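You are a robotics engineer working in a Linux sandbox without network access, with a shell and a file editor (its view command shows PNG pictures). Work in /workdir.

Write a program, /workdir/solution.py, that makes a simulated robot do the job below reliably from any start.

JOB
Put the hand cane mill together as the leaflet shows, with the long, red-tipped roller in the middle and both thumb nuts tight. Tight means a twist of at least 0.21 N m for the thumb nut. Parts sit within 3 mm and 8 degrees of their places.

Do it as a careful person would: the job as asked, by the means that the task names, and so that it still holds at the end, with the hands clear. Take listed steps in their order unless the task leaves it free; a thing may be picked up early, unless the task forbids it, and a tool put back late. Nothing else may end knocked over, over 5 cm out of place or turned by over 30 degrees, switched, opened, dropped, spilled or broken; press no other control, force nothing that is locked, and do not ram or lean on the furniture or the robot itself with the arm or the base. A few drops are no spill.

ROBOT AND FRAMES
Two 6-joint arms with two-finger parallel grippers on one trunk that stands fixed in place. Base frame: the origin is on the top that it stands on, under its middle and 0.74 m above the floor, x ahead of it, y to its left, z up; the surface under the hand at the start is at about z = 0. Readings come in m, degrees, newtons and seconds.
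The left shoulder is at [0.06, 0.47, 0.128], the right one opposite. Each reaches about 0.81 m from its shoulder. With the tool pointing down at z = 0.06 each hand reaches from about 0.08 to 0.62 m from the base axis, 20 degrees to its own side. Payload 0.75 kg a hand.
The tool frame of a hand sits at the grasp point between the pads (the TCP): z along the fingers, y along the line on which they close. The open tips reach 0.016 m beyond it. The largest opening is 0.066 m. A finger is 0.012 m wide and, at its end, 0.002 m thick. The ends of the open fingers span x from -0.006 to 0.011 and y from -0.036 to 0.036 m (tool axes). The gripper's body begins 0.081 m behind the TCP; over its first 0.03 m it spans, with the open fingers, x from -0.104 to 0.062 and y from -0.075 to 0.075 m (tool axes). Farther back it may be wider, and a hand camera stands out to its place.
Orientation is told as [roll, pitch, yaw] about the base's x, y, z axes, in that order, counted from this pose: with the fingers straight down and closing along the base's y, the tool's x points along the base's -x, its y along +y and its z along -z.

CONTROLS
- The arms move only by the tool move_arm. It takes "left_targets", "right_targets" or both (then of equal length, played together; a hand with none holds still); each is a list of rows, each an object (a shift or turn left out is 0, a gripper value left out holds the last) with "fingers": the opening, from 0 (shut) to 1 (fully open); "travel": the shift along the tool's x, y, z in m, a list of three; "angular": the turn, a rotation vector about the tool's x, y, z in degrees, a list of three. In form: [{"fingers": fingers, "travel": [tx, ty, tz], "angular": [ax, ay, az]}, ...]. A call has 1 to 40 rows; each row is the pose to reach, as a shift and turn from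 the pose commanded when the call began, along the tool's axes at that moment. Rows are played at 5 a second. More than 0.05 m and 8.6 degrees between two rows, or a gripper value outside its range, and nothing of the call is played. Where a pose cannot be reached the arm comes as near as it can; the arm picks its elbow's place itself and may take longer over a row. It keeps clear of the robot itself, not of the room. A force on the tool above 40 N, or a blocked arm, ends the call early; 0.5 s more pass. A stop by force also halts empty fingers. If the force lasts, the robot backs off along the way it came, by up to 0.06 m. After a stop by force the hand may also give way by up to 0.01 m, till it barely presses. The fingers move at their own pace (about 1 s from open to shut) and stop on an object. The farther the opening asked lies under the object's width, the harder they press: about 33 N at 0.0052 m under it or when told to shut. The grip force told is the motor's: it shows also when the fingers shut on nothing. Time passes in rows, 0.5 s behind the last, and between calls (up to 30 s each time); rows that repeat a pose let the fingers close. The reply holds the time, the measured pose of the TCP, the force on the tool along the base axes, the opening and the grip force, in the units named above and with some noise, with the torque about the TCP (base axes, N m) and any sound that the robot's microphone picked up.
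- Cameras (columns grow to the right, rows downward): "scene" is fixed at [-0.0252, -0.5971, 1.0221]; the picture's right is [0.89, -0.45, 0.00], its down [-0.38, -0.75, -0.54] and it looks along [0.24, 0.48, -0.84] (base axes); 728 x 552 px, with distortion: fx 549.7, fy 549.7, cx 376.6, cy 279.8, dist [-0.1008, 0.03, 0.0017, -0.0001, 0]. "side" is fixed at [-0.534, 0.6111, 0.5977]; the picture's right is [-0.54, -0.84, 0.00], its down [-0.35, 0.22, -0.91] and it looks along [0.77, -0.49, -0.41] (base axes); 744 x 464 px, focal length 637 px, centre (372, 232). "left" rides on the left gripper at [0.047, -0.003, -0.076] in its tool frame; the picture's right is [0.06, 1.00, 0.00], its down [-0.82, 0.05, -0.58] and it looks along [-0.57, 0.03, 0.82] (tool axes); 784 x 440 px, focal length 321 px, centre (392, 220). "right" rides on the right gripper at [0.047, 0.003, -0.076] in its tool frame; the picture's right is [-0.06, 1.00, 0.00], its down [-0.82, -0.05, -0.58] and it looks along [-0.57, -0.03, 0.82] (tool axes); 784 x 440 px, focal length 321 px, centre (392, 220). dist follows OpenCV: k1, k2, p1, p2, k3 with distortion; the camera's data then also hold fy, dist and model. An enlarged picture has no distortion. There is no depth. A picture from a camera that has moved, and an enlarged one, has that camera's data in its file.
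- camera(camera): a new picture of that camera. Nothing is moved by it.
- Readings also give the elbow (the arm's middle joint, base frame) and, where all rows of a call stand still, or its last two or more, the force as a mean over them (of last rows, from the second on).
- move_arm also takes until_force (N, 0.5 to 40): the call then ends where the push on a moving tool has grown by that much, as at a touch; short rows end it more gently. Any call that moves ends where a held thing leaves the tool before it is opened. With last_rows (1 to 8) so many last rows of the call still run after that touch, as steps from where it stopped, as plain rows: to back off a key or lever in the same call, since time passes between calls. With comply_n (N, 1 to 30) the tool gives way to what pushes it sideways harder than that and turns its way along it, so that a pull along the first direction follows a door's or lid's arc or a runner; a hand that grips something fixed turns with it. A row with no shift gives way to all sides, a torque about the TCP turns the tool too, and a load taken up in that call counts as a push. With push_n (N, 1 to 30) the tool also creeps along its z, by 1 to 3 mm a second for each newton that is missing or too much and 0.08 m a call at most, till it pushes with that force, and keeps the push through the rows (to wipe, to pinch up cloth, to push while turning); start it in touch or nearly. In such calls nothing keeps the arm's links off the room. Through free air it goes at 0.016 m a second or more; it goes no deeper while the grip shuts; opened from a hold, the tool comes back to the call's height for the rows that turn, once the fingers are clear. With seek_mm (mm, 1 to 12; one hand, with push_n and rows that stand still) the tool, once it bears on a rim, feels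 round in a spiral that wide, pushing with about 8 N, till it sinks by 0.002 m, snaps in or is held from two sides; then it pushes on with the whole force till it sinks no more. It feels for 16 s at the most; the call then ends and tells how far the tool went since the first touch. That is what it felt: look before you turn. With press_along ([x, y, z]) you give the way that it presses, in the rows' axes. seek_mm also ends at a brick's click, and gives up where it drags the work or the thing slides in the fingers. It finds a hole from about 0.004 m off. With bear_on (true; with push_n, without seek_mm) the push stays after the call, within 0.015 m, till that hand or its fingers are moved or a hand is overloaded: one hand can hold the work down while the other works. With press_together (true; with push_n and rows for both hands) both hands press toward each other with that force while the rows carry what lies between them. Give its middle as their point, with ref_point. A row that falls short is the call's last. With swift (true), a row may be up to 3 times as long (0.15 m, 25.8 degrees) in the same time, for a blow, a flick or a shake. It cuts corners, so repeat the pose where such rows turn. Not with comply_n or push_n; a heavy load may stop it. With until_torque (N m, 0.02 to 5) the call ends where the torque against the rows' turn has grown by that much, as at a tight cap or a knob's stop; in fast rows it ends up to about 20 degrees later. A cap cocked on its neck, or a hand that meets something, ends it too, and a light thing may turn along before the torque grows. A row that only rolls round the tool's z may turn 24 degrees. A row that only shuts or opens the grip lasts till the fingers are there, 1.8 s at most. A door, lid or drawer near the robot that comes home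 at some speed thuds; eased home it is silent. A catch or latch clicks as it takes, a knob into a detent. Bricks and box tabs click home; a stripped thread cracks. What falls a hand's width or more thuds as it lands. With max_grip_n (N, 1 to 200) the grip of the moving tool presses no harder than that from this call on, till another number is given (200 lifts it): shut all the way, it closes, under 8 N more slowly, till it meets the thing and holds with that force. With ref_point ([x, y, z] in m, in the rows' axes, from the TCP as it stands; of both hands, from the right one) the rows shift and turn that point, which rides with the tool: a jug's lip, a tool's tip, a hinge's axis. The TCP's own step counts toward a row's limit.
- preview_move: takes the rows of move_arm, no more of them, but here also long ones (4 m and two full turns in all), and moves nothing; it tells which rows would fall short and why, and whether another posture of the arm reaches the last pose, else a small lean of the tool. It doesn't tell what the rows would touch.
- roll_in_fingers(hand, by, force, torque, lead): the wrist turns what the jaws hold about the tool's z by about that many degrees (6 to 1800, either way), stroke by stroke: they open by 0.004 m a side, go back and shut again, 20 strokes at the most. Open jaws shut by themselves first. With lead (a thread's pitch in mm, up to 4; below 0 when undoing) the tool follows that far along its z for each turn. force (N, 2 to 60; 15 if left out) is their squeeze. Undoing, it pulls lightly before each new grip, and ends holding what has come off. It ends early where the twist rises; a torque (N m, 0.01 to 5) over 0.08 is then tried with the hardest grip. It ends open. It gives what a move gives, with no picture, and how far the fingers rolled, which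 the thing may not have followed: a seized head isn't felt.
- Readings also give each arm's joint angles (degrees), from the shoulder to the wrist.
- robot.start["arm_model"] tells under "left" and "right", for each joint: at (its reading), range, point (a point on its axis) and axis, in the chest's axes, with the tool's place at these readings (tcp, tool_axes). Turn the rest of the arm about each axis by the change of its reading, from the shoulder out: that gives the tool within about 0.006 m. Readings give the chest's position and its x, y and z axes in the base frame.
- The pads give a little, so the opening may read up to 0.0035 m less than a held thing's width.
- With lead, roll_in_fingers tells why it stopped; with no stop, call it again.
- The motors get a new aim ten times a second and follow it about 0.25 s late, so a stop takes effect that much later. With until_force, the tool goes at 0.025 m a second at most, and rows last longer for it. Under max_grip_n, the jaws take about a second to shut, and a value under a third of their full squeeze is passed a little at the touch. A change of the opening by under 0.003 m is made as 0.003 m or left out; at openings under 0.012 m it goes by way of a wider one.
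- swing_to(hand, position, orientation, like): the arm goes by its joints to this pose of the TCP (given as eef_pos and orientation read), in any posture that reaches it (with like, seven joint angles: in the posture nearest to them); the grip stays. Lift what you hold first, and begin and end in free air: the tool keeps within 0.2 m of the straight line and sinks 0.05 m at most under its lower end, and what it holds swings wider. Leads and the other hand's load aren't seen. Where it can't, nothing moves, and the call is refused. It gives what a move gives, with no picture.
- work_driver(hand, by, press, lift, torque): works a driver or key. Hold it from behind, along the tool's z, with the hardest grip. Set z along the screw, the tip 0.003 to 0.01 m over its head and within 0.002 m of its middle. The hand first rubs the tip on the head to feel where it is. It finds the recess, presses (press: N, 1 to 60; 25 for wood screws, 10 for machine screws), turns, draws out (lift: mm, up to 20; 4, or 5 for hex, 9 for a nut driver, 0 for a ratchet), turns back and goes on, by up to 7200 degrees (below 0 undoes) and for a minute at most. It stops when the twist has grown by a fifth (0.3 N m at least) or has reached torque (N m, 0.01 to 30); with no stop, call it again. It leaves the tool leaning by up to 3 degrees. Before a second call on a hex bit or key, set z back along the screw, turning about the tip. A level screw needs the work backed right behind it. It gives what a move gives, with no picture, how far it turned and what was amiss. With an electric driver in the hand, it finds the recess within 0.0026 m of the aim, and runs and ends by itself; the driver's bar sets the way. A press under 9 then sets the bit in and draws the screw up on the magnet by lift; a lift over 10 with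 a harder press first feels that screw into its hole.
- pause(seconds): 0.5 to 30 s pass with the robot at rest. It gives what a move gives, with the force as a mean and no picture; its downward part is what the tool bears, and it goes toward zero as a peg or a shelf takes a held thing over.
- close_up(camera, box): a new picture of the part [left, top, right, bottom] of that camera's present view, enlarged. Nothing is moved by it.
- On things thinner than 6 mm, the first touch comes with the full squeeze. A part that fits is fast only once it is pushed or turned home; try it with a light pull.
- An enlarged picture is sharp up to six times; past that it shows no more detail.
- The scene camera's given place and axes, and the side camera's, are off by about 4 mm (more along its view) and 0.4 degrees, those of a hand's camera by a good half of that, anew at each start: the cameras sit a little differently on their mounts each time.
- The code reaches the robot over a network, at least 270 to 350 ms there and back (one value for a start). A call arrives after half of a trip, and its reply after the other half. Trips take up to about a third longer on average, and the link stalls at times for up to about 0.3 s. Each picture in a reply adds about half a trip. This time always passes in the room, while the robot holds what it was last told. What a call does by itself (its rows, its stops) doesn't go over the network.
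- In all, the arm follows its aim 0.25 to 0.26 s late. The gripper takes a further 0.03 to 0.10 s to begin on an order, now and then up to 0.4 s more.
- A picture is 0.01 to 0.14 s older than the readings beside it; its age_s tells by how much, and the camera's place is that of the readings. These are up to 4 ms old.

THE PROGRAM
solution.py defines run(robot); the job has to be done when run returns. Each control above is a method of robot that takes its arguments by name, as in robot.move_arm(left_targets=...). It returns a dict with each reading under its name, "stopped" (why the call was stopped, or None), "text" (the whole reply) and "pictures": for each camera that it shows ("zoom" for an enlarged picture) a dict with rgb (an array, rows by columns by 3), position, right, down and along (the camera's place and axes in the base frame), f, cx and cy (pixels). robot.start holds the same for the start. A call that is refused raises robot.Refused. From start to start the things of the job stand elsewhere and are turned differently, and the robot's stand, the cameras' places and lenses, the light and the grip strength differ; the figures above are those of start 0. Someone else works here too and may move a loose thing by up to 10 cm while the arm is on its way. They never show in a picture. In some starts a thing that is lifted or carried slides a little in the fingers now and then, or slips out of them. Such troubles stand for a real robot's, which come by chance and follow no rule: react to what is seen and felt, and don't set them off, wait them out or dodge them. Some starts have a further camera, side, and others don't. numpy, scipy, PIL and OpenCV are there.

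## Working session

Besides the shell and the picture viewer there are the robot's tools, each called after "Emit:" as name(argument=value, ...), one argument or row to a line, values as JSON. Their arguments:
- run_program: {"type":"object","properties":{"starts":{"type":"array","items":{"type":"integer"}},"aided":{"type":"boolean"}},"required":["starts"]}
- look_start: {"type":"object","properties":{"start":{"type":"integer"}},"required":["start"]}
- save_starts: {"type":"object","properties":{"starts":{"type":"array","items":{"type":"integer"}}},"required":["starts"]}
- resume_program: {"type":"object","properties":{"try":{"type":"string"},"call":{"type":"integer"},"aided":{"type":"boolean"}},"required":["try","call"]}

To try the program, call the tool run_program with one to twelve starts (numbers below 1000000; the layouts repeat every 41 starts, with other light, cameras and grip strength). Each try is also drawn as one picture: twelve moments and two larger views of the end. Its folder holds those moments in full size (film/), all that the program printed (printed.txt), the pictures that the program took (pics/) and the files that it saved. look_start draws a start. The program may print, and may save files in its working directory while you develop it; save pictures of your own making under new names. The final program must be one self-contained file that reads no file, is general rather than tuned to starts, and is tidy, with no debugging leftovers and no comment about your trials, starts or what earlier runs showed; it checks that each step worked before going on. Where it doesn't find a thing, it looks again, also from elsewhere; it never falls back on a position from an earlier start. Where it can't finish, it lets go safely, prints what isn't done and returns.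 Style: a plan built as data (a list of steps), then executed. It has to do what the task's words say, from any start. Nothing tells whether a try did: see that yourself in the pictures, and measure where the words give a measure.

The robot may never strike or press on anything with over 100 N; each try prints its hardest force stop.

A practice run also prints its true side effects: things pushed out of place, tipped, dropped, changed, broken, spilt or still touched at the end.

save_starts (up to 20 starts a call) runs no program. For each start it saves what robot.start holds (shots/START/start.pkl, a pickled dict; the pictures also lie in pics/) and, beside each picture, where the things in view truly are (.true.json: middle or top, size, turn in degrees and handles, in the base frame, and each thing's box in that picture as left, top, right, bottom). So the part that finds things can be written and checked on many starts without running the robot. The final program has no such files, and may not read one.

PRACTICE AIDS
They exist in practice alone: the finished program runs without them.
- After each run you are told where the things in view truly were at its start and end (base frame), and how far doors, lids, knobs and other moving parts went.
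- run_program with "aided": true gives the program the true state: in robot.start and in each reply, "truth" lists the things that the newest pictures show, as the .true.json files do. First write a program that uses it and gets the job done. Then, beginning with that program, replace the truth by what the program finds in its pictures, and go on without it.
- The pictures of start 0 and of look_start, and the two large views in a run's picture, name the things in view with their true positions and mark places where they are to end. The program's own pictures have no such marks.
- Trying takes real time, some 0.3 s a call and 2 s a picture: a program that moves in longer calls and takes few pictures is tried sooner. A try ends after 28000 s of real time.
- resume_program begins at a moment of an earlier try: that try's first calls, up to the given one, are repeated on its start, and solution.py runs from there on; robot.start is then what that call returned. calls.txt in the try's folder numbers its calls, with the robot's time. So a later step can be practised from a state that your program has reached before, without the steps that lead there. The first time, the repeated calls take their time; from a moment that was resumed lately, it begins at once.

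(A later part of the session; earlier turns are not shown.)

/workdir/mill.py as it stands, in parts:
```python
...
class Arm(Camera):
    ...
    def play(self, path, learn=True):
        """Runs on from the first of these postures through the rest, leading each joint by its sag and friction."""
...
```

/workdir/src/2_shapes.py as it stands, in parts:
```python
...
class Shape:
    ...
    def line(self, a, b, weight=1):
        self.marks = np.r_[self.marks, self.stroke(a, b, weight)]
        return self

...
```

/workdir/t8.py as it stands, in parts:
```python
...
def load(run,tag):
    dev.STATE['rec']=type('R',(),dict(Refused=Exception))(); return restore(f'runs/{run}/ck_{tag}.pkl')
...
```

```bash
cd /workdir; cat src/4_arms.py; tail -42 runs/062_start40/calls.txt | cut -c1-220; grep -n "^TABLE\|TABLE =" src/*.py
```

```text
# ---------------------------------------------------------------- cameras and arms

class Camera:
    """A fixed camera; `errors` says how far it sits from where it is said to be."""
    doubt = spread(5, 0.5)

    def __init__(self, robot, name):
        self.robot, self.name = robot, name
        self.errors = np.zeros(len(self.doubt))

    def picture(self, arms, box=None):
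        """A new picture, or an enlarged part of one, in which these arms may stand in the way."""
        if box is None:
            data = self.robot.camera(camera=self.name)['pictures'][self.name]
        else:
            data = self.robot.close_up(camera=self.name, box=[float(v) for v in box])['pictures']['zoom']
        back = inverse(self.view(read_camera_pose(data)))
        arms = sorted(arms, key=lambda arm: arm is not self)
        return Picture(self, data, [(shape, back @ pose) for arm in arms for shape, pose in arm.solids(arm is self)])

    def view(self, read_pose, change=0):
        """Where the camera truly is when its pose reads so."""
        return nudge(read_pose, self.errors + change)

    def correct(self, change):
        self.errors = self.errors + change


UPPER_ARM, CROOK, FOREARM, HAND = math.hypot(60, 300), math.degrees(math.atan2(60, 300)), 300, 200
BACK_OFF = 55   # how far from a grasp the hand comes in and goes out
LOAD = 2        # where in an arm's solids the held part stands
JOINT_LOW, JOINT_HIGH = np.array([-64, -98, 27, -120, 12, -169]), np.array([75.5, 66, 168, 120, 123, 169])
JOINT_EASE = np.array([4, 10, 22, 40, 15, 8])       # so near a limit a posture counts as strained
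JOINT_LEVER = np.array([8, 8, 5, 3.5, 3.5, 1.3])    # mm that the hand moves per degree


class Arm(Camera):
    """An arm and its camera.  Its errors are joint offsets and twists of its foot and its camera."""
    doubt = np.r_[1.2, 0.5, 0.6, 3.5, 1.2, 3.5, spread((4, 4, 1), 0.35), spread(2.5, 0.25)]

    def __init__(self, robot, name):
        super().__init__(robot, name)
        self.side = -1 if name == 'left' else 1
        self.shoulder = shift(60, -470 * self.side, 128)
        self.lag = np.zeros(6)      # what the joints trail by, beyond sag and friction
        self.load = None            # the part that it holds
        self.shut = False
        self.berth = 12             # the room that the hand likes to leave the arm's own foot
        self.bumps = []             # poses in which it was stopped
        self.note(robot.start)
        self.aim = self.read_pose   # the commanded pose, to which rows are relative
        self.astray = True          # whether that pose is known only roughly
        self.lens = inverse(self.read_pose) @ read_camera_pose(robot.start['pictures'][name])

    def links(self, joints):
        """Poses of the elbow, the wrist and the tool, seen from the shoulder."""
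        q = np.moveaxis(joints, -1, 0)
        elbow = spin(Z, self.side * q[0]) @ spin(Y, q[1]) @ shift(60, 0, 300) @ spin(Y, q[2] - 90)
        wrist = elbow @ shift(FOREARM) @ spin(X, self.side * q[3]) @ spin(Y, q[4]) @ spin(X, self.side * q[5])
        return elbow, wrist, wrist @ shift(HAND) @ spin(Y, 90)

    def solve(self, tool):
        """Joints for tool poses seen from the shoulder; not a number where out of reach."""
        x, y, z = np.moveaxis(tool[..., :3, 3] - HAND * tool[..., :3, Z], -1, 0)
        span = np.sqrt(x * x + y * y + z * z)
        with np.errstate(invalid='ignore'):
            rise = np.arccos((UPPER_ARM ** 2 + span ** 2 - FOREARM ** 2) / (2 * UPPER_ARM * span))
            bend = np.arccos((UPPER_ARM ** 2 + FOREARM ** 2 - span ** 2) / (2 * UPPER_ARM * FOREARM))
        waist = np.degrees(np.arctan2(y, x))
        shoulder = np.degrees(np.arctan2(np.hypot(x, y), z) - rise) - CROOK
        elbow = 180 + CROOK - np.degrees(bend)
        rest = spin(Y, 90 - shoulder - elbow) @ spin(Z, -waist) @ tool @ spin(Y, -90)
        return np.stack([self.side * waist, shoulder, elbow,
                         self.side * np.degrees(np.arctan2(rest[..., 1, 0], -rest[..., 2, 0])),
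                         np.degrees(np.arccos(np.clip(rest[..., 0, 0], -1, 1))),
                         self.side * np.degrees(np.arctan2(rest[..., 0, 1], rest[..., 0, 2]))], -1)

    @property
    def foot(self):
        return nudge(self.shoulder, self.errors[6:12])

    @property
    def mount(self):
        return nudge(self.lens, self.errors[12:])

    def pose_at(self, joints):
        """Where the tool truly is when the joints read so."""
        return self.foot @ self.links(joints + self.errors[:6])[-1]

    def joints_for(self, tool):
        return self.solve(inverse(self.foot) @ tool) - self.errors[:6]

    @property
    def pose(self):
        return self.pose_at(self.joints)

    def view(self, read_pose, change=0):
        errors = self.errors + change
        joints = self.solve(inverse(self.shoulder) @ read_pose @ inverse(self.lens))
        tool = nudge(self.shoulder, errors[6:12]) @ self.links(joints + errors[:6])[-1]
        return tool @ nudge(self.lens, errors[12:])

    def solids(self, own_view=False):
        """The (shape, pose) of its fingers, of what they hold and, but for its own view, of the rest."""
        tool = self.pose
        solids = [(FINGER, tool @ pose) for pose in finger_poses(self.gap)]
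        if self.load:
            solids.append((self.load.kind.shape, tool @ self.load.in_hand))
        if not own_view:
            forearm = self.foot @ self.links(self.joints)[0]
            upper_arm = forearm @ spin(Y, CROOK - self.joints[2]) @ shift(-UPPER_ARM)
            solids += [(PALM, tool), (LIMB, forearm), (LIMB, upper_arm)]
        return solids

    @property
    def skin(self):
        """Points on the hand and then on what it holds, in the tool's frame."""
        held = [apply(self.load.in_hand, self.load.kind.shape.skin(9))] if self.load else []
        return np.concatenate([hand_skin(round(self.gap), 14), *held])

    @staticmethod
    def strain(joints):
        """0 for an easy posture, more near the limits and infinite beyond them."""
        slack = np.minimum(joints - JOINT_LOW, JOINT_HIGH - joints) / JOINT_EASE
        return np.where((slack > 0).all(-1), (np.clip(1 - slack, 0, 1) ** 2).sum(-1), np.inf)

    def crowding(self, joints, skin):
        """0 for a hand well away from the arm's own foot, more where the robot may refuse to go."""
        x, y, z = apply(self.links(joints)[-1], skin).T
        beyond = np.array([np.hypot(x, y) - 116, z + 48])
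        room = np.hypot(*np.maximum(beyond, 0)) + np.minimum(beyond.max(0), 0)
        return (max(0, self.berth - room.min()) / 3) ** 2

    def reaches(self, tool):
        return np.isfinite(self.strain(self.joints_for(tool)))

    def note(self, reply):
        roll, pitch, yaw = reply[self.name + '_orientation']
        place = shift(*np.multiply(reply[self.name + '_eef_pos'], 1000))
        self.read_pose = place @ spin(Z, yaw) @ spin(Y, pitch) @ spin(X, roll) @ DOWNWARD
        self.joints = self.solve(inverse(self.shoulder) @ self.read_pose)
        self.gap = 1000 * reply[self.name + '_finger_gap']
        return reply

    def lose_aim(self):
        self.aim, self.astray = self.read_pose, True

    def regain_aim(self):
        """Commands the present posture outright, where the robot accepts that."""
        joints = self.holding(self.joints)[0]
        aim = self.shoulder @ self.links(joints)[-1]
        angles = Rotation.from_matrix((aim @ DOWNWARD)[:3, :3]).as_euler('xyz', degrees=True)
        with contextlib.suppress(self.robot.Refused):
            reply = self.note(self.robot.swing_to(hand=self.name, position=(aim[:3, 3] / 1000).tolist(),
                                                  orientation=angles.tolist(), like=np.insert(joints, 2, 0).tolist()))
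            self.aim, self.astray = aim, False
            self.check(reply)

    def check(self, reply):
        """Raises trouble if a move was stopped or fell far short."""
        if reply['stopped'] or 'out of reach' in reply['text']:
            self.lose_aim()
            self.berth += 3 * ("robot's body" in reply['text'])
            self.bumps += [self.pose] * bool(reply['stopped'])
            shortfall = max(map(float, re.findall(r'short by (\d+\.\d+) m', reply['text'])), default=np.inf)
            if reply['stopped'] or shortfall > 0.007:
                raise Trouble(f"{self.name} arm stopped: {reply['stopped'] or 'out of reach'}")

    def send(self, aims, **settings):
        rows = []
        for aim in aims:
            twist = twist_from(IDENTITY, inverse(self.aim) @ aim)
            rows.append(dict(travel=(twist[:3] / 1000).tolist(), angular=np.degrees(twist[3:]).tolist(), **settings))
        reply = self.note(self.robot.move_arm(**{self.name + '_targets': rows}))
        self.aim = aims[-1]
        self.check(reply)

    def set_gap(self, gap):
        self.shut = gap == 0
        self.send([self.aim] * 2, fingers=float(np.clip(gap / FULL_GAP, 0, 1)))

    def roll(self, gap, degrees, **limits):
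        """Sets the fingers and rolls the hand; gives the twist that it ends with, or None if a limit ended it."""
        angles = np.linspace(0, degrees, int(abs(degrees) / 23) + 2)[1:]
        rows = [dict(fingers=gap / FULL_GAP)] * 2 + [dict(angular=[0, 0, float(angle)]) for angle in angles]
        self.shut = gap == 0
        reply = self.note(self.robot.move_arm(**{self.name + '_targets': rows}, **limits))
        if reply['stopped']:
            return self.lose_aim()
        self.aim = self.aim @ spin(Z, degrees)
        return -self.read_pose[:3, Z] @ reply[self.name + '_wrist_torque']

    def roll_to(self, gap, angle, **limits):
        return self.roll(gap, angle - self.side * self.joints[5], **limits)

    def holding(self, joints):
        """The commands that hold postures against the sag, and the play that friction leaves round them."""
        sag = 0.0036 * (np.linalg.norm(self.links(joints)[1][..., :2, 3], axis=-1, keepdims=True) - 80)
        return (joints - self.lag - sag * (0, 1, 0, 0, 0, 0) - (0, 0, 0.45, 0, 0, 0),
                (0.15, 0.55, 0.5, 0.15, 0.15, 0.1) + sag * (0, 0.4, 0, 0, 0, 0))

    def play(self, path, learn=True):
        """Runs on from the first of these postures through the rest, leading each joint by its sag and friction."""
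        if np.isnan(path).any() or np.abs(np.diff(path, axis=0)).max() > 12:
            raise Trouble(f'{self.name} arm cannot move that way')
        centre, friction = self.holding(path[1:])
        way = np.diff(path, axis=0) * JOINT_LEVER
        led = centre + friction * np.clip(way / (0.1 * np.abs(way).max(1, keepdims=True) + 1e-9), -1, 1)
        self.send(self.shoulder @ self.links(np.r_[led, led[[-1, -1]], centre[-1:]])[-1])
        if learn:
            self.lag = self.lag + 0.4 * np.clip(self.joints - path[-1], -1.5, 1.5)

    def travel(self, joints):
        """A smooth move, straight in the joints; slow with a straight elbow, where friction reads as a great force."""
        start, change = self.joints, joints - self.joints
        poses = self.pose_at(start + np.linspace(0, 1, 9)[:, None] * change)
        steps = np.array([twist_from(a, b) for a, b in zip(poses, poses[1:])])
        rows = 8 * max(np.linalg.norm(steps[:, :3], axis=1).max() / 21,
                       np.degrees(np.linalg.norm(steps[:, 3:], axis=1)).max() / 4.4)
        rows = (rows + 3) * np.interp(min(start[2], joints[2]), (48, 66), (2.2, 1)) - 3
        pieces = int(rows / 33) + 1
        time = np.linspace(0, 1, int(rows / pieces) + 4)[:, None]
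        for piece in range(pieces):
            self.play(start + change * (piece + time * time * (3 - 2 * time)) / pieces)

    def glide(self, tool, pace=5, learn=True):
        """A slow move along a straight line, at `pace` mm a row."""
        twist = twist_from(tool, self.pose)
        turn = np.degrees(np.linalg.norm(twist[3:]))
        if turn < 1:
            twist[3:] = 0
        rows = min(36, int(max(np.linalg.norm(twist[:3]) / pace, turn / 2.5)) + 1)
        self.play(self.joints_for(np.array([nudge(tool, twist * left) for left in np.linspace(1, 0, rows + 1)])), learn)

    def back_off(self):
        """Draws the hand back from where it has let go, as far as it can."""
        tool = self.pose
        ways = np.array([tool @ shift(z=-BACK_OFF), shift(z=40) @ tool, tool @ shift(z=-25), shift(z=12) @ tool])
        if self.reaches(ways).any():
            self.glide(ways[self.reaches(ways).argmax()], 7)
219 664.6 s camera
220 668.6 s move_arm
221 669.1 s camera
222 671.6 s move_arm
223 673.5 s move_arm
224 675.2 s move_arm
225 676.9 s move_arm
226 678.6 s move_arm
227 681.2 s move_arm
228 683.7 s move_arm
229 684.1 s camera
230 686.9 s move_arm
231 688.8 s move_arm
232 690.8 s move_arm
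233 692.8 s move_arm
234 694.6 s move_arm
235 702.1 s move_arm
236 704.7 s move_arm
237 705.1 s camera
238 708.1 s move_arm
239 709.8 s move_arm
240 717.3 s move_arm
241 719.9 s move_arm
242 720.3 s camera
243 722.8 s move_arm
244 730.4 s move_arm
245 733.0 s move_arm
246 735.5 s move_arm
247 737.9 s move_arm
248 740.3 s move_arm
249 740.7 s camera
250 742.6 s move_arm
251 744.0 s move_arm
252 746.0 s pause
253 748.8 s pause
254 751.5 s pause
255 754.2 s pause
256 757.2 s pause
257 759.9 s pause
258 762.7 s pause
259 765.4 s pause
260 768.2 s pause
src/6_search.py:3:TABLE = (-40, 740, -820, 840)   # the part of it that the arms can get at
```

View /workdir/runs/062_start40/film.png

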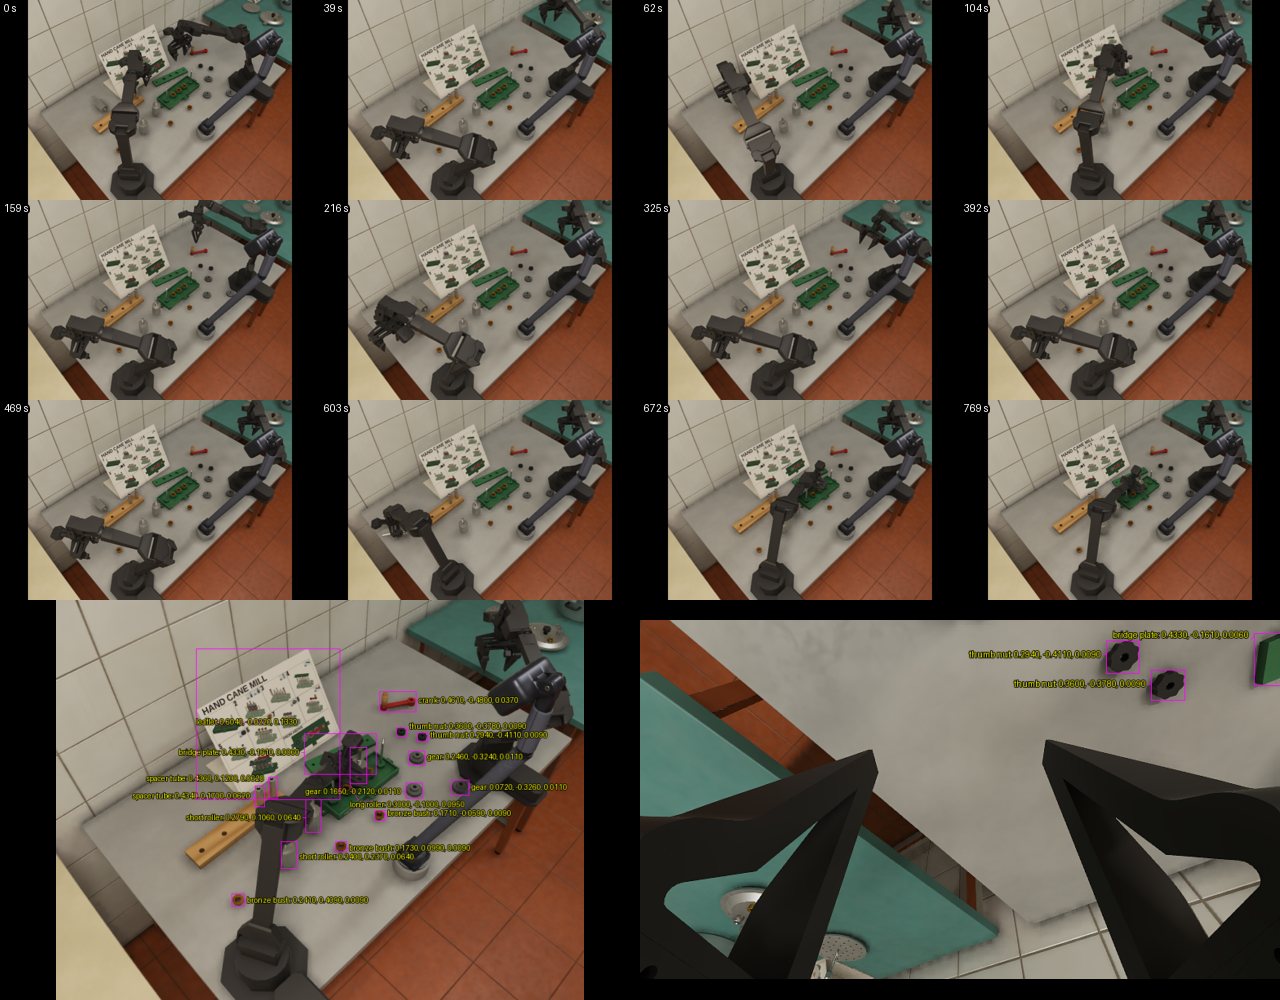

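View /workdir/runs/062_start94/film.png

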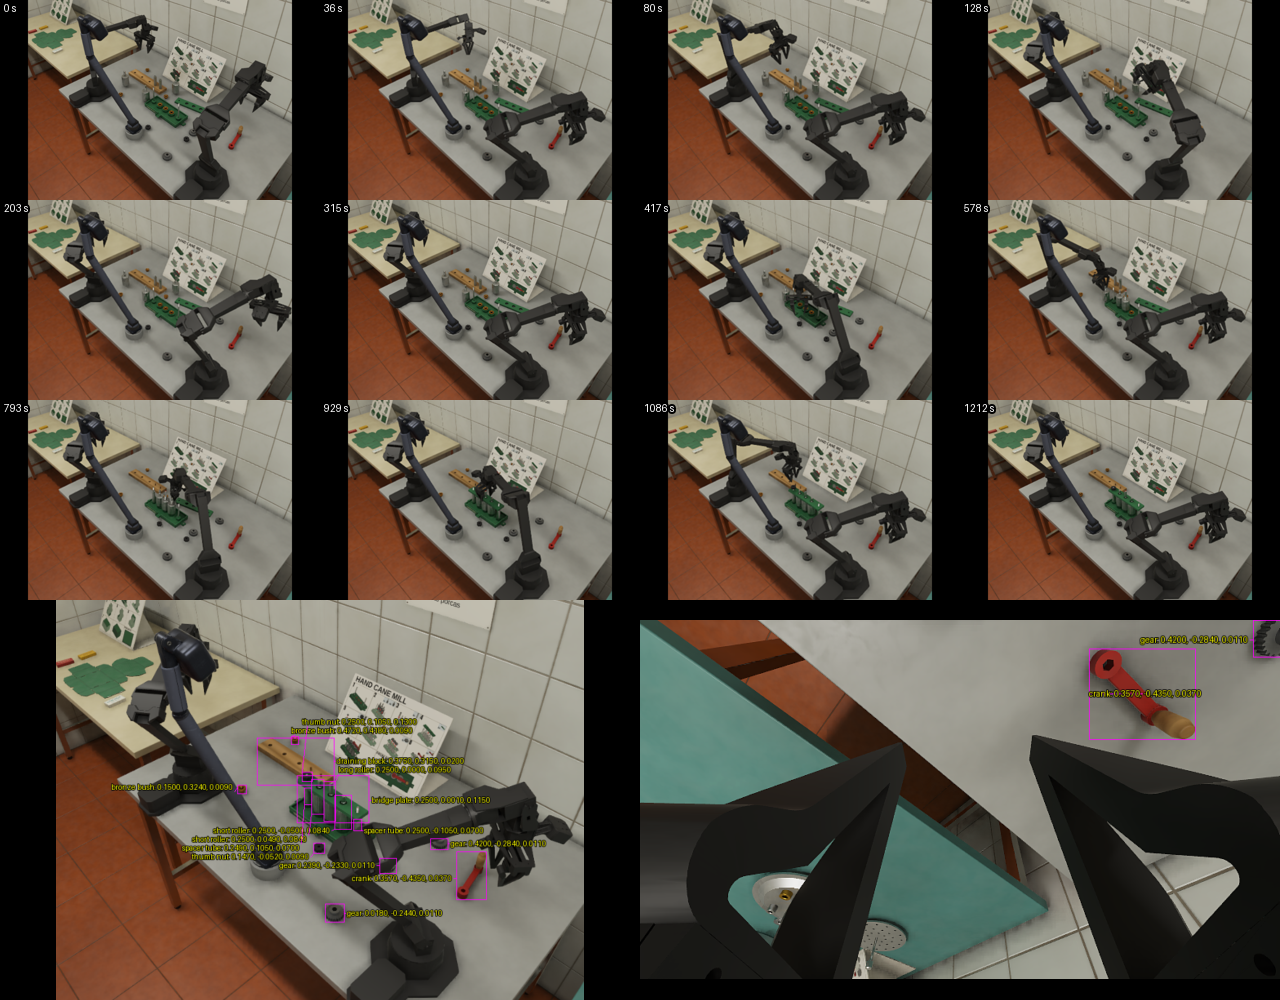

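View /workdir/runs/062_start95/film.png

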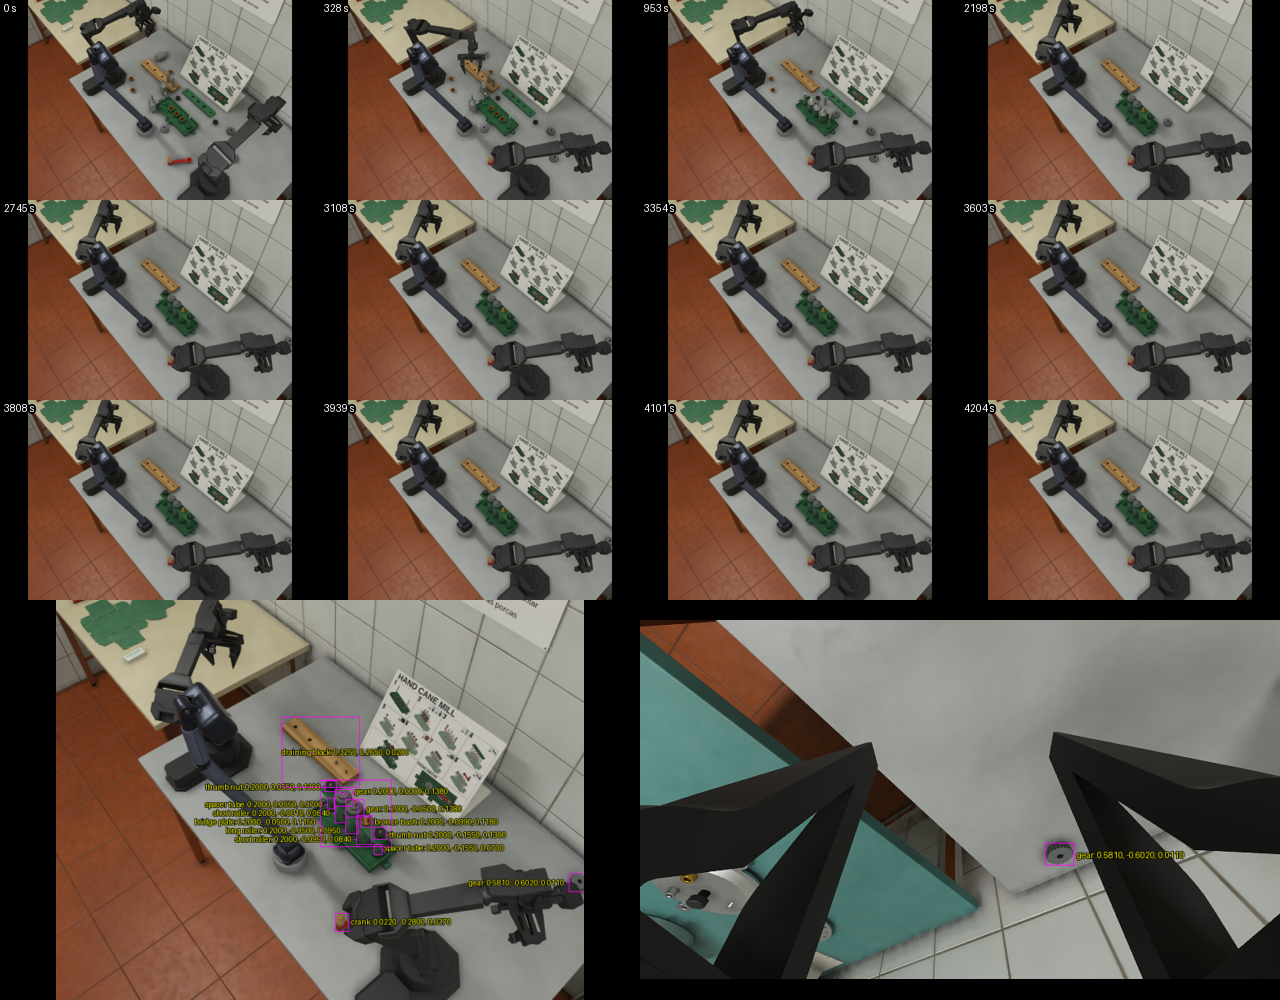

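```bash
cd /workdir && ls runs/062_start40/pics | tail -24 | tr '\n' ' '; python3 - <<'E'
import glob,json,cv2,numpy as np
fs=sorted(glob.glob('/workdir/runs/062_start40/pics/*.png'))[-9:]
ims=[]
for f in fs:
    im=cv2.imread(f); im=cv2.resize(im,(588,330)); cv2.putText(im,f.split('/')[-1],(5,20),0,.6,(0,255,255),2); ims.append(im)
    j=json.load(open(f[:-4]+'.json')); print(f.split('/')[-1],np.round(j['position'],4),np.round(j['along'],3),np.round(j['right'],3))
cv2.imwrite('/workdir/tmp/m40.png',np.vstack([np.hstack(ims[i:i+3]) for i in (0,3,6)]))
E
cat src/6_search.py | sed -n 1,60p; sed -n 1,135p src/7_planning.py; grep -n "WALL\b" src/2_shapes.py
```

```text
226_left.json 226_left.png 229_left.json 229_left.png 239_left.json 239_left.png 244_left.json 244_left.png 250_left.json 250_left.png 252_left.json 252_left.png 257_left.json 257_left.png 259_left.json 259_left.png 268_left.json 268_left.png 276_left.json 276_left.png 282_left.json 282_left.png 289_left.json 289_left.png 244_left.png [0.504  0.5586 0.1356] [-0.093 -0.197 -0.976] [-0.861  0.509 -0.02 ]
250_left.png [0.483  0.5207 0.1022] [-0.09  -0.196 -0.976] [-0.854  0.519 -0.025]
252_left.png [0.4826 0.5205 0.1274] [-0.102 -0.191 -0.976] [-0.854  0.519 -0.012]
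257_left.png [ 0.2236 -0.0252  0.1387] [ 0.224 -0.939 -0.263] [0.974 0.222 0.037]
259_left.png [ 0.276  -0.0241  0.1257] [ 0.196 -0.944 -0.264] [0.981 0.191 0.043]
268_left.png [ 0.2773 -0.0257  0.1182] [ 0.176 -0.954 -0.242] [0.984 0.17  0.047]
276_left.png [ 0.2772 -0.022   0.111 ] [ 0.175 -0.97  -0.166] [0.984 0.17  0.041]
282_left.png [ 0.277  -0.018   0.1047] [ 0.179 -0.979 -0.094] [0.984 0.176 0.043]
289_left.png [ 0.2751 -0.0149  0.0919] [ 0.184 -0.98  -0.081] [0.983 0.181 0.041]
# ---------------------------------------------------------------- searching the table

TABLE = (-40, 740, -820, 840)   # the part of it that the arms can get at
HOPELESS = 0.12                 # mean rough fit under which a pose is given up


class Raster:
    """Many poses that a thing may have, each a turn at a spot, and how well pictures bear them out."""

    def __init__(self, kind, turns, spots, slack):
        self.kind, self.turns, self.spots, self.slack = kind, turns, spots, slack
        self.total = np.zeros(np.broadcast_shapes(turns.shape[:2], (1, len(spots))), np.float32)
        self.views = np.zeros_like(self.total)

    @classmethod
    def covering(cls, kind, rest, spots):
        """All the ways in which a thing may lie on one of its sides at these spots."""
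        span = 360 if 1 < lean(rest) < 179 else kind.period
        count = int(math.radians(span) * sweep(kind, rest) / (2 * leeway(kind))) + 1
        return cls(kind, spin(Z, span * (np.arange(count)[:, None] / count - 0.5)) @ rest, spots, leeway(kind))

    def finer(self):
        """A raster round the best poses of this one."""
        best = self.best(400)
        step = 0.55 * self.slack
        grid = np.mgrid[-1:2, -1:2, 0:1].reshape(3, -1).T * step
        spots = (best[:, None, :3, 3] + grid).reshape(-1, 3)
        turns = np.repeat(shift(*-best[:, :3, 3].T) @ best, len(grid), 0)
        angles = np.arange(-1, 2)[:, None] * math.degrees(1.2 * step / sweep(self.kind, turns[0]))
        return Raster(self.kind, spin(Z, angles) @ turns, spots, self.slack / 2.5)

    def poses(self, turn, spot):
        poses = np.broadcast_to(self.turns, self.total.shape + (4, 4))[turn, spot]
        poses[:, :3, 3] += self.spots[spot]
        return poses

    def score(self, picture, blockers):
        """Adds a picture's evidence, passing over the poses that earlier ones have ruled out."""
        back = inverse(picture.view)
        points = apply(back, self.spots + apply(self.turns[0, 0], self.kind.shape.middle) * (0, 0, 1))
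        alive = self.total >= HOPELESS * (self.views - 0.8)
        seen = alive.any(0) & picture.shows(points, 12) & (points[:, Z] < self.kind.shape.radius * picture.focal / 10)
        seen[seen] = ~hidden(points[seen], blockers)
        steepness = np.abs(points @ back[:3, Z]) / np.linalg.norm(points, axis=1)
        for rows in batches(np.argwhere(seen & alive), 30000):
            turn, spot = rows.T
            scores, shares = rough_fits(picture, self.kind.shape, back @ self.poses(turn, spot), self.slack)
            self.total[turn, spot] += steepness[spot] * np.maximum(scores, 0)
            self.views[turn, spot] += steepness[spot] * shares

    def best(self, count):
        scores = self.total / (self.views + 1)
        poses = self.poses(scores.argmax(0), np.arange(len(self.spots)))
        return leaders(self.kind.shape, poses, scores.max(0), min(25, self.kind.shape.radius / 3), count)


def leeway(kind):
    return np.clip(kind.shape.radius / 16, 2.5, 6)


# ---------------------------------------------------------------- planning

TIGHT, ROOMY, WIDE = 2, 7, 18   # margins round obstacles


class Relief:
    """The height of all that stands on the table; things not yet found may reach up to `unknown`."""
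    CELL, CORNER, CELLS = 2, np.array([-300, -1200]), np.array([650, 1200])

    def __init__(self, solids, unknown=0):
        self.height, self.unknown, self.levels = np.zeros(self.CELLS, np.float32), unknown, {}
        for shape, pose in solids:
            for box, height in self.tops(shape, pose.round(3).tobytes()):
                self.height[box] = np.maximum(self.height[box], height)

    @classmethod
    def tops(cls, shape, pose_bytes):
        """For each solid of a shape, the cells under it and its height over them."""
        pose = np.frombuffer(pose_bytes).reshape(4, 4)
        back, tops = inverse(pose), []
        for solid, planes in zip(shape.solids, shape.planes):
            cells = cls.cells(apply(pose, solid.points))
            box = tuple(slice(low, high + 1) for low, high in zip(cells.min(0), cells.max(0)))
            places = np.moveaxis(np.mgrid[box], 0, -1) * cls.CELL + cls.CORNER
            enter, leave = pierce(planes, apply(back, np.insert(places, Z, 2000, -1)), -back[:3, Z])
            tops.append((box, np.where(leave > enter, 2000 - enter, 0).reshape(places.shape[:2])))
        return tops

    @classmethod
    def cells(cls, points):
        return np.clip(((points[..., :2] - cls.CORNER) / cls.CELL + 0.5).astype(int), 0, cls.CELLS - 1)

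    def clearances(self, points, *margins):
        """For each margin and set of points, how far the lowest is above things grown by the margin."""
        cells = self.cells(points) @ (self.CELLS[Y], 1)
        for margin in margins:
            if margin not in self.levels:
                disc = cv2.getStructuringElement(cv2.MORPH_ELLIPSE, (2 * round(margin / self.CELL) + 1,) * 2)
                self.levels[margin] = cv2.dilate(self.height, disc).ravel() + (WIDE if margin == WIDE else 0.3)
        return [(points[..., Z] - self.levels[margin][cells]).min(-1) for margin in margins]

    def touches(self, points, margin):
        return self.clearances(points, margin)[0] < 0

    def floor(self, spots):
        """Height of the level ground at each spot."""
        return cv2.morphologyEx(self.height, cv2.MORPH_OPEN, np.ones((9, 9), np.uint8))[tuple(self.cells(spots).T)]

    def room(self, spots):
        """How far each spot is from anything."""
        room = cv2.distanceTransform((self.height < 1).astype(np.uint8), cv2.DIST_L2, 5)
        return room[tuple(self.cells(spots).T)] * self.CELL


def forearm_points(arm, joints):
    """Points along the underside of the forearm."""
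    elbow, wrist, _ = arm.links(joints)
    share = np.linspace(0, 1, 8)[:, None]
    line = elbow[..., None, :3, 3] * share + wrist[..., None, :3, 3] * (1 - share)
    return line + arm.shoulder[:3, 3] - (0, 0, 25)


@dataclass(eq=False)
class Site:
    """Where a part lies or is to go."""
    poses: np.ndarray       # of the part, all as good as each other
    way: tuple              # offsets through which it is carried there, or away backwards
    max_tilt: float = 53

    @property
    def track(self):
        """The way, with more points where it runs sideways."""
        legs = [np.linspace(a, b, int(distance(a[:2], b[:2]) / 12) + 1, endpoint=False)
                for a, b in itertools.pairwise(self.way)]
        return np.concatenate([*legs, self.way[-1:]])


def table_site(kind, pose):
    return Site(pose @ spin(Z, np.arange(kind.turns) * 360 / kind.turns), ((0, 0, 32), (0, 0, 0)))


def grip_costs(arm, site, holds, kind, relief):
    """For each grip, how awkward it is at a site (infinite if impossible), and the site's best pose."""
    tools = site.poses[:, None] @ np.array([grip.pose for grip in holds])
    tilt, slope = 180 - lean(tools), np.abs(90 - lean(tools, Y))
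    costs = (tilt / kind.easy_tilt) ** 2 + (slope / 10) ** 2 + [grip.cost for grip in holds]
    for bump in arm.bumps:
        costs += 4 * ((distance(tools[..., :3, 3], bump[:3, 3]) < 45) & (tools[..., :3, Z] @ bump[:3, Z] > 0.94))
    swings = lean(site.poses)[:, None] > [grip.max_lean for grip in holds]
    costs[(tilt > site.max_tilt) | (slope > 25) | swings] = np.inf
    ways = np.stack([shift(*offset) @ tools for offset in site.track]
                    + [shift(*site.way[-1]) @ tools @ shift(z=-BACK_OFF * share) for share in (0.4, 1)], 2)
    usable, joints = np.isfinite(costs), np.zeros(ways.shape[:3] + (6,))
    joints[usable] = arm.joints_for(ways[usable])
    costs += (0.5 * arm.strain(joints).max(2) + 0.05 * (joints[..., 0, 5] / 90) ** 2
              + (np.maximum(60 - joints[..., 2].min(2), 0) / 14) ** 2)
    costs[~(np.ptp(joints[..., 5], axis=2) < 90) | np.isnan(costs)] = np.inf
    for column, grip in enumerate(holds):
        skin, unchecked = hand_skin(grip.opening, 7), np.isfinite(costs[:, column])
        while unchecked[row := costs[:, column].argmin()]:
            points, unchecked[row] = apply(ways[row, column], skin), False
            forearm = forearm_points(arm, joints[row, column])
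            if relief.touches(points, TIGHT).any() or relief.touches(forearm, WIDE).any():
                costs[row, column] = np.inf
            else:
                costs[row, column] += 0.6 * relief.touches(points[:, skin[:, Z] < 0], ROOMY).any()
                costs[row, column] += arm.crowding(joints[row, column, -3], skin)
    return costs.min(0), site.poses[costs.argmin(0)]


def relay_sites(kind, rests, arms, relief):
    """Free places where a part can be put down, to be taken by the other hand or another way."""
    spots = np.mgrid[130:520:10, -520:521:10].reshape(2, -1).T
    room, offsets = relief.room(spots), np.array([spots - arm.shoulder[:2, 3] for arm in arms])
    reach, waist = np.linalg.norm(offsets, axis=2), np.abs(np.degrees(np.arctan2(offsets[..., Y], offsets[..., X])))
    shared = (np.maximum(reach - 520, 0) + 8 * np.maximum(waist - 71, 0)).max(0)
    own = np.abs(reach - 420) + 3 * np.maximum(waist - 45, 0)
    sites = []
    for rest in rests:
        size = sweep(kind, rest)
        turns = range(0, 360, 30) if 1 < lean(rest) < 179 or kind.turns < 6 else (0,)
        for demerit, count in ((shared, 6 if len(turns) == 1 else 3), (own[0], 1), (own[1], 1)):
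            order = np.argsort(demerit - 1.5 * np.minimum(room - size, 45))
            order = order[room[order] > size + 12]
            for spot in spots[order[thinned(spots[order], 45, count)]]:
                sites += [table_site(kind, shift(*spot) @ spin(Z, turn) @ rest) for turn in turns]
    return sites


HANDING_ON = 1.2    # cost of putting a part down and taking it again


class Itinerary:
    """What it costs to get a part to a goal, straight or by way of the table; with no goal, to any free place."""
251:WALL = Shape().prism(rectangle(0, 120, -1300, 1300), 0, 1500)
```

View /workdir/tmp/m40.png

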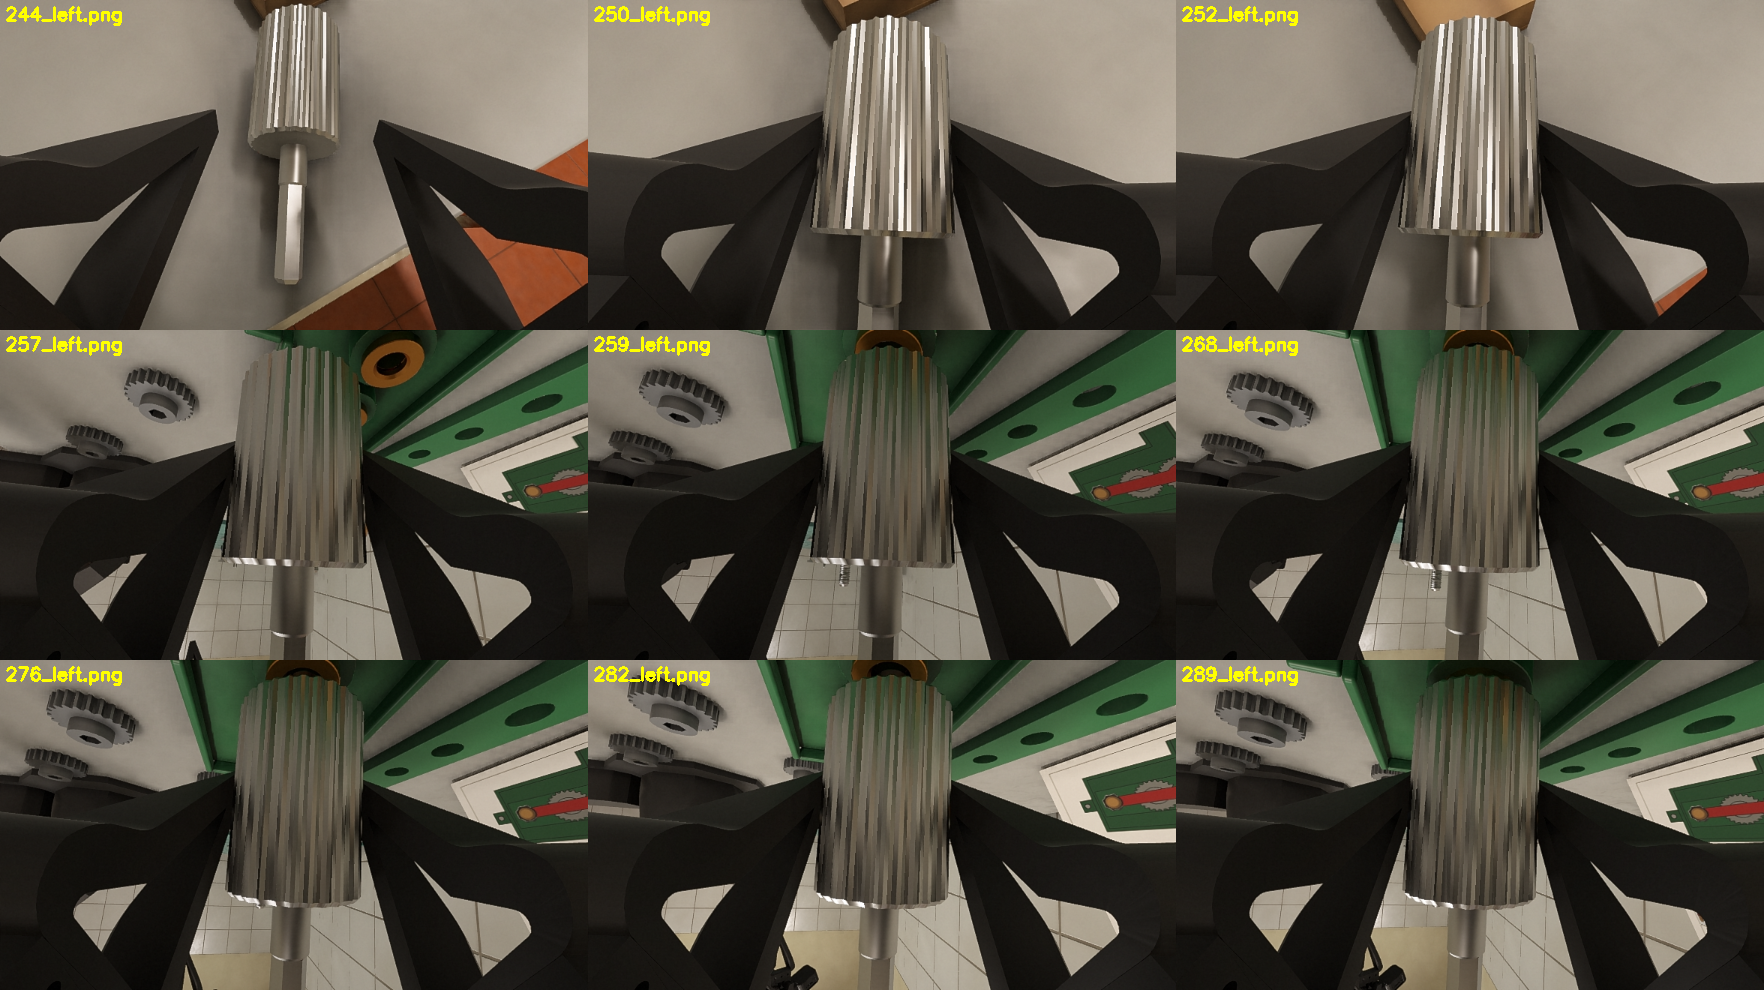

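```bash
cd /workdir && python3 - <<'E'
import glob,numpy as np,json,cv2,pickle
np.set_printoptions(suppress=True,precision=2,linewidth=200)
L=np.concatenate([np.loadtxt(f) for f in glob.glob('runs/05[57]_start*/play.txt')])
lag=L[:,17:23]
for q in (0.1,1,50,99,99.9,100): print(q,np.percentile(lag,q,axis=0))
fs=sorted(glob.glob('runs/062_start95/pics/*_right.png'),key=lambda f:int(f.split('/')[-1].split('_')[0]))[-4:]
ims=[]
for f in fs:
    j=json.load(open(f[:-4]+'.json')); im=cv2.imread(f)
    P=np.array(j['position']); R=np.array([j['right'],j['down'],j['along']])
    xs,ys=np.meshgrid(np.arange(.35,.75,.001),np.arange(.2,-.9,-.001)); p=(np.stack([xs,ys,0*xs],-1)-P)@R.T
    f0=j.get('f',j.get('fx')); u=p[...,0]/p[...,2]*f0+j['cx']; v=p[...,1]/p[...,2]*f0+j['cy']
    o=cv2.remap(im,u.astype('f4'),v.astype('f4'),1)
    for x in (150,200,250,300,350): cv2.line(o,(x,0),(x,1100),(0,255,255),1); cv2.putText(o,str(350+x),(x-20,20),0,.5,(0,0,255),1)
    ims.append(o)
cv2.imwrite('tmp/w95.png',np.hstack(ims))
E
sed -n 60,108p src/6_search.py; grep -n "LEAFLET =" -B8 -A3 src/2_shapes.py | cut -c1-160; grep -n "FINISHED_MILL" -A2 src/2_shapes.py; grep -n "def twist_from" -A6 src/1_frames.py; grep -n "def nudge" -A8 src/1_frames.py; grep -n "def alike" -A6 src/1_frames.py
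```

```text
0.1 [-0.42 -0.48 -0.78 -0.65 -0.31 -0.5 ]
1 [-0.25 -0.34 -0.51 -0.47 -0.24 -0.3 ]
50 [ 0.01  0.05 -0.06 -0.04  0.04  0.01]
99 [0.31 0.7  0.36 0.22 0.36 0.31]
99.9 [0.37 1.02 0.56 0.49 0.46 0.43]
100 [0.55 1.07 0.81 0.78 0.54 0.58]

def likely_spots(kind, region, relief, pictures, highest):
    """A grid over the level ground of a region, thinned to where these pictures show the kind's colour."""
    step = 1.5 * leeway(kind)
    spots = np.mgrid[region[0]:region[1]:step, region[2]:region[3]:step].reshape(2, -1).T
    spots = np.c_[spots, relief.floor(spots)]
    spots = spots[(spots[:, Z] <= highest) & (Relief([(STAND, IDENTITY)]).room(spots) > 10)]
    if kind.hue is None:
        return spots
    votes = np.zeros(len(spots))
    ring = np.insert(circle(np.clip(kind.shape.radius / 6, 11, 30), 6), Z, 15, 1)
    for picture in pictures:
        back, tint = inverse(picture.view), picture.tinted(kind.hue)
        for rows in batches(np.flatnonzero(picture.shows(apply(back, spots))), 20000):
            votes[rows] += sample(tint, picture.pixels(apply(back, spots[rows, None] + ring))).max(1) - 0.25
    return spots[votes >= 0]


def sweep(kind, rest):
    """How far a thing reaches out from the spot on which it rests."""
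    return np.linalg.norm((kind.shape.corners @ rest[:3, :3].T + rest[:3, 3])[:, :2], axis=1).max()


def candidates(world, pictures, rasters, count, close=False):
    """Things that the pictures may show, the likeliest first."""
    rasters = [raster for raster in rasters if len(raster.spots)]
    for finer in (False, True):
        rasters = [raster.finer() if finer else raster for raster in rasters]
        for picture in pictures:
            blockers = world.blockers(picture)
            for raster in rasters:
                raster.score(picture, blockers)
    trial, supports, chosen = world.scratch(), {}, {}
    for raster in rasters:
        guesses = (Thing(raster.kind, pose) for pose in raster.best(40))
        for guess in itertools.islice(itertools.filterfalse(world.occupied, guesses), count):
            trial.doubt(guess, np.maximum(spread((raster.slack + 1, raster.slack + 1, 0.3), (0.2, 0.2, 4)),
                                          PROPPED * guess.propped))
            supports[guess] = []
            chosen[guess] = sorted(pictures, key=lambda picture: -world.prominence(picture, guess))[:4]
    for picture in pictures:
        for guess, found in supports.items():
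            if picture in chosen[guess]:
                result = trial.observe(picture, guess, close, alone=True)
                if result.length > 50:
                    found.append(result.support)
    for guess, found in supports.items():
        guess.clarity = sum(found) / (len(found) + 0.15) - 0.03 * (not guess.upright) - 0.08 * guess.propped
    return sorted(supports, key=lambda guess: guess.kind.seen - guess.clarity)
334-
335-
336-def part_kind(name, shape, leans, holds, slopes=(), **details):
337-    return Kind(name, shape, (IDENTITY, *resting(shape, *leans)), holds, resting(shape, *slopes), **details)
338-
339-
340-BASE = Kind('base', base_shape(), period=180, hue=GREEN)
341-BLOCK = Kind('draining block', block_shape(), seen=0.5, hue=AMBER)
342:LEAFLET = Kind('leaflet', leaflet_shape(), (spin(Z, -90),), period=100, seen=0.34)
343-SHORT, LONG = roller_kind('short roller', SHORT_ROLLER), roller_kind('long roller', LONG_ROLLER)
344-TUBE = part_kind('spacer tube', tube_shape(), (90,),
345-                 grips((0, 0, 64), 20, 8, FROM_ABOVE) + grips((0, 0, 42), 20, 6, FROM_ASIDE, cost=0.3), SLOPES,
250:FINISHED_MILL = Shape().prism(rectangle(-32, 32, -132, 132), 0, 155).drum(12, 0, 175, weight=0)
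251-WALL = Shape().prism(rectangle(0, 120, -1300, 1300), 0, 1500)
252-
66:def twist_from(start, end):
67-    turn = Rotation.from_matrix(end[:3, :3] @ start[:3, :3].T)
68-    return np.r_[end[:3, 3] - start[:3, 3], turn.as_rotvec()]
69-
70-
71-def spread(mm, degrees):
72-    """Standard deviations of a twist."""
59:def nudge(pose, twist):
60-    moved = pose.copy()
61-    moved[:3, :3] = cv2.Rodrigues(np.asarray(twist[3:], float))[0] @ pose[:3, :3]
62-    moved[:3, 3] += twist[:3]
63-    return moved
64-
65-
66-def twist_from(start, end):
67-    turn = Rotation.from_matrix(end[:3, :3] @ start[:3, :3].T)
94:def alike(a, b, mm, degrees):
95-    twist = twist_from(a, b)
96-    return np.linalg.norm(twist[:3]) < mm and np.degrees(np.linalg.norm(twist[3:])) < degrees
```

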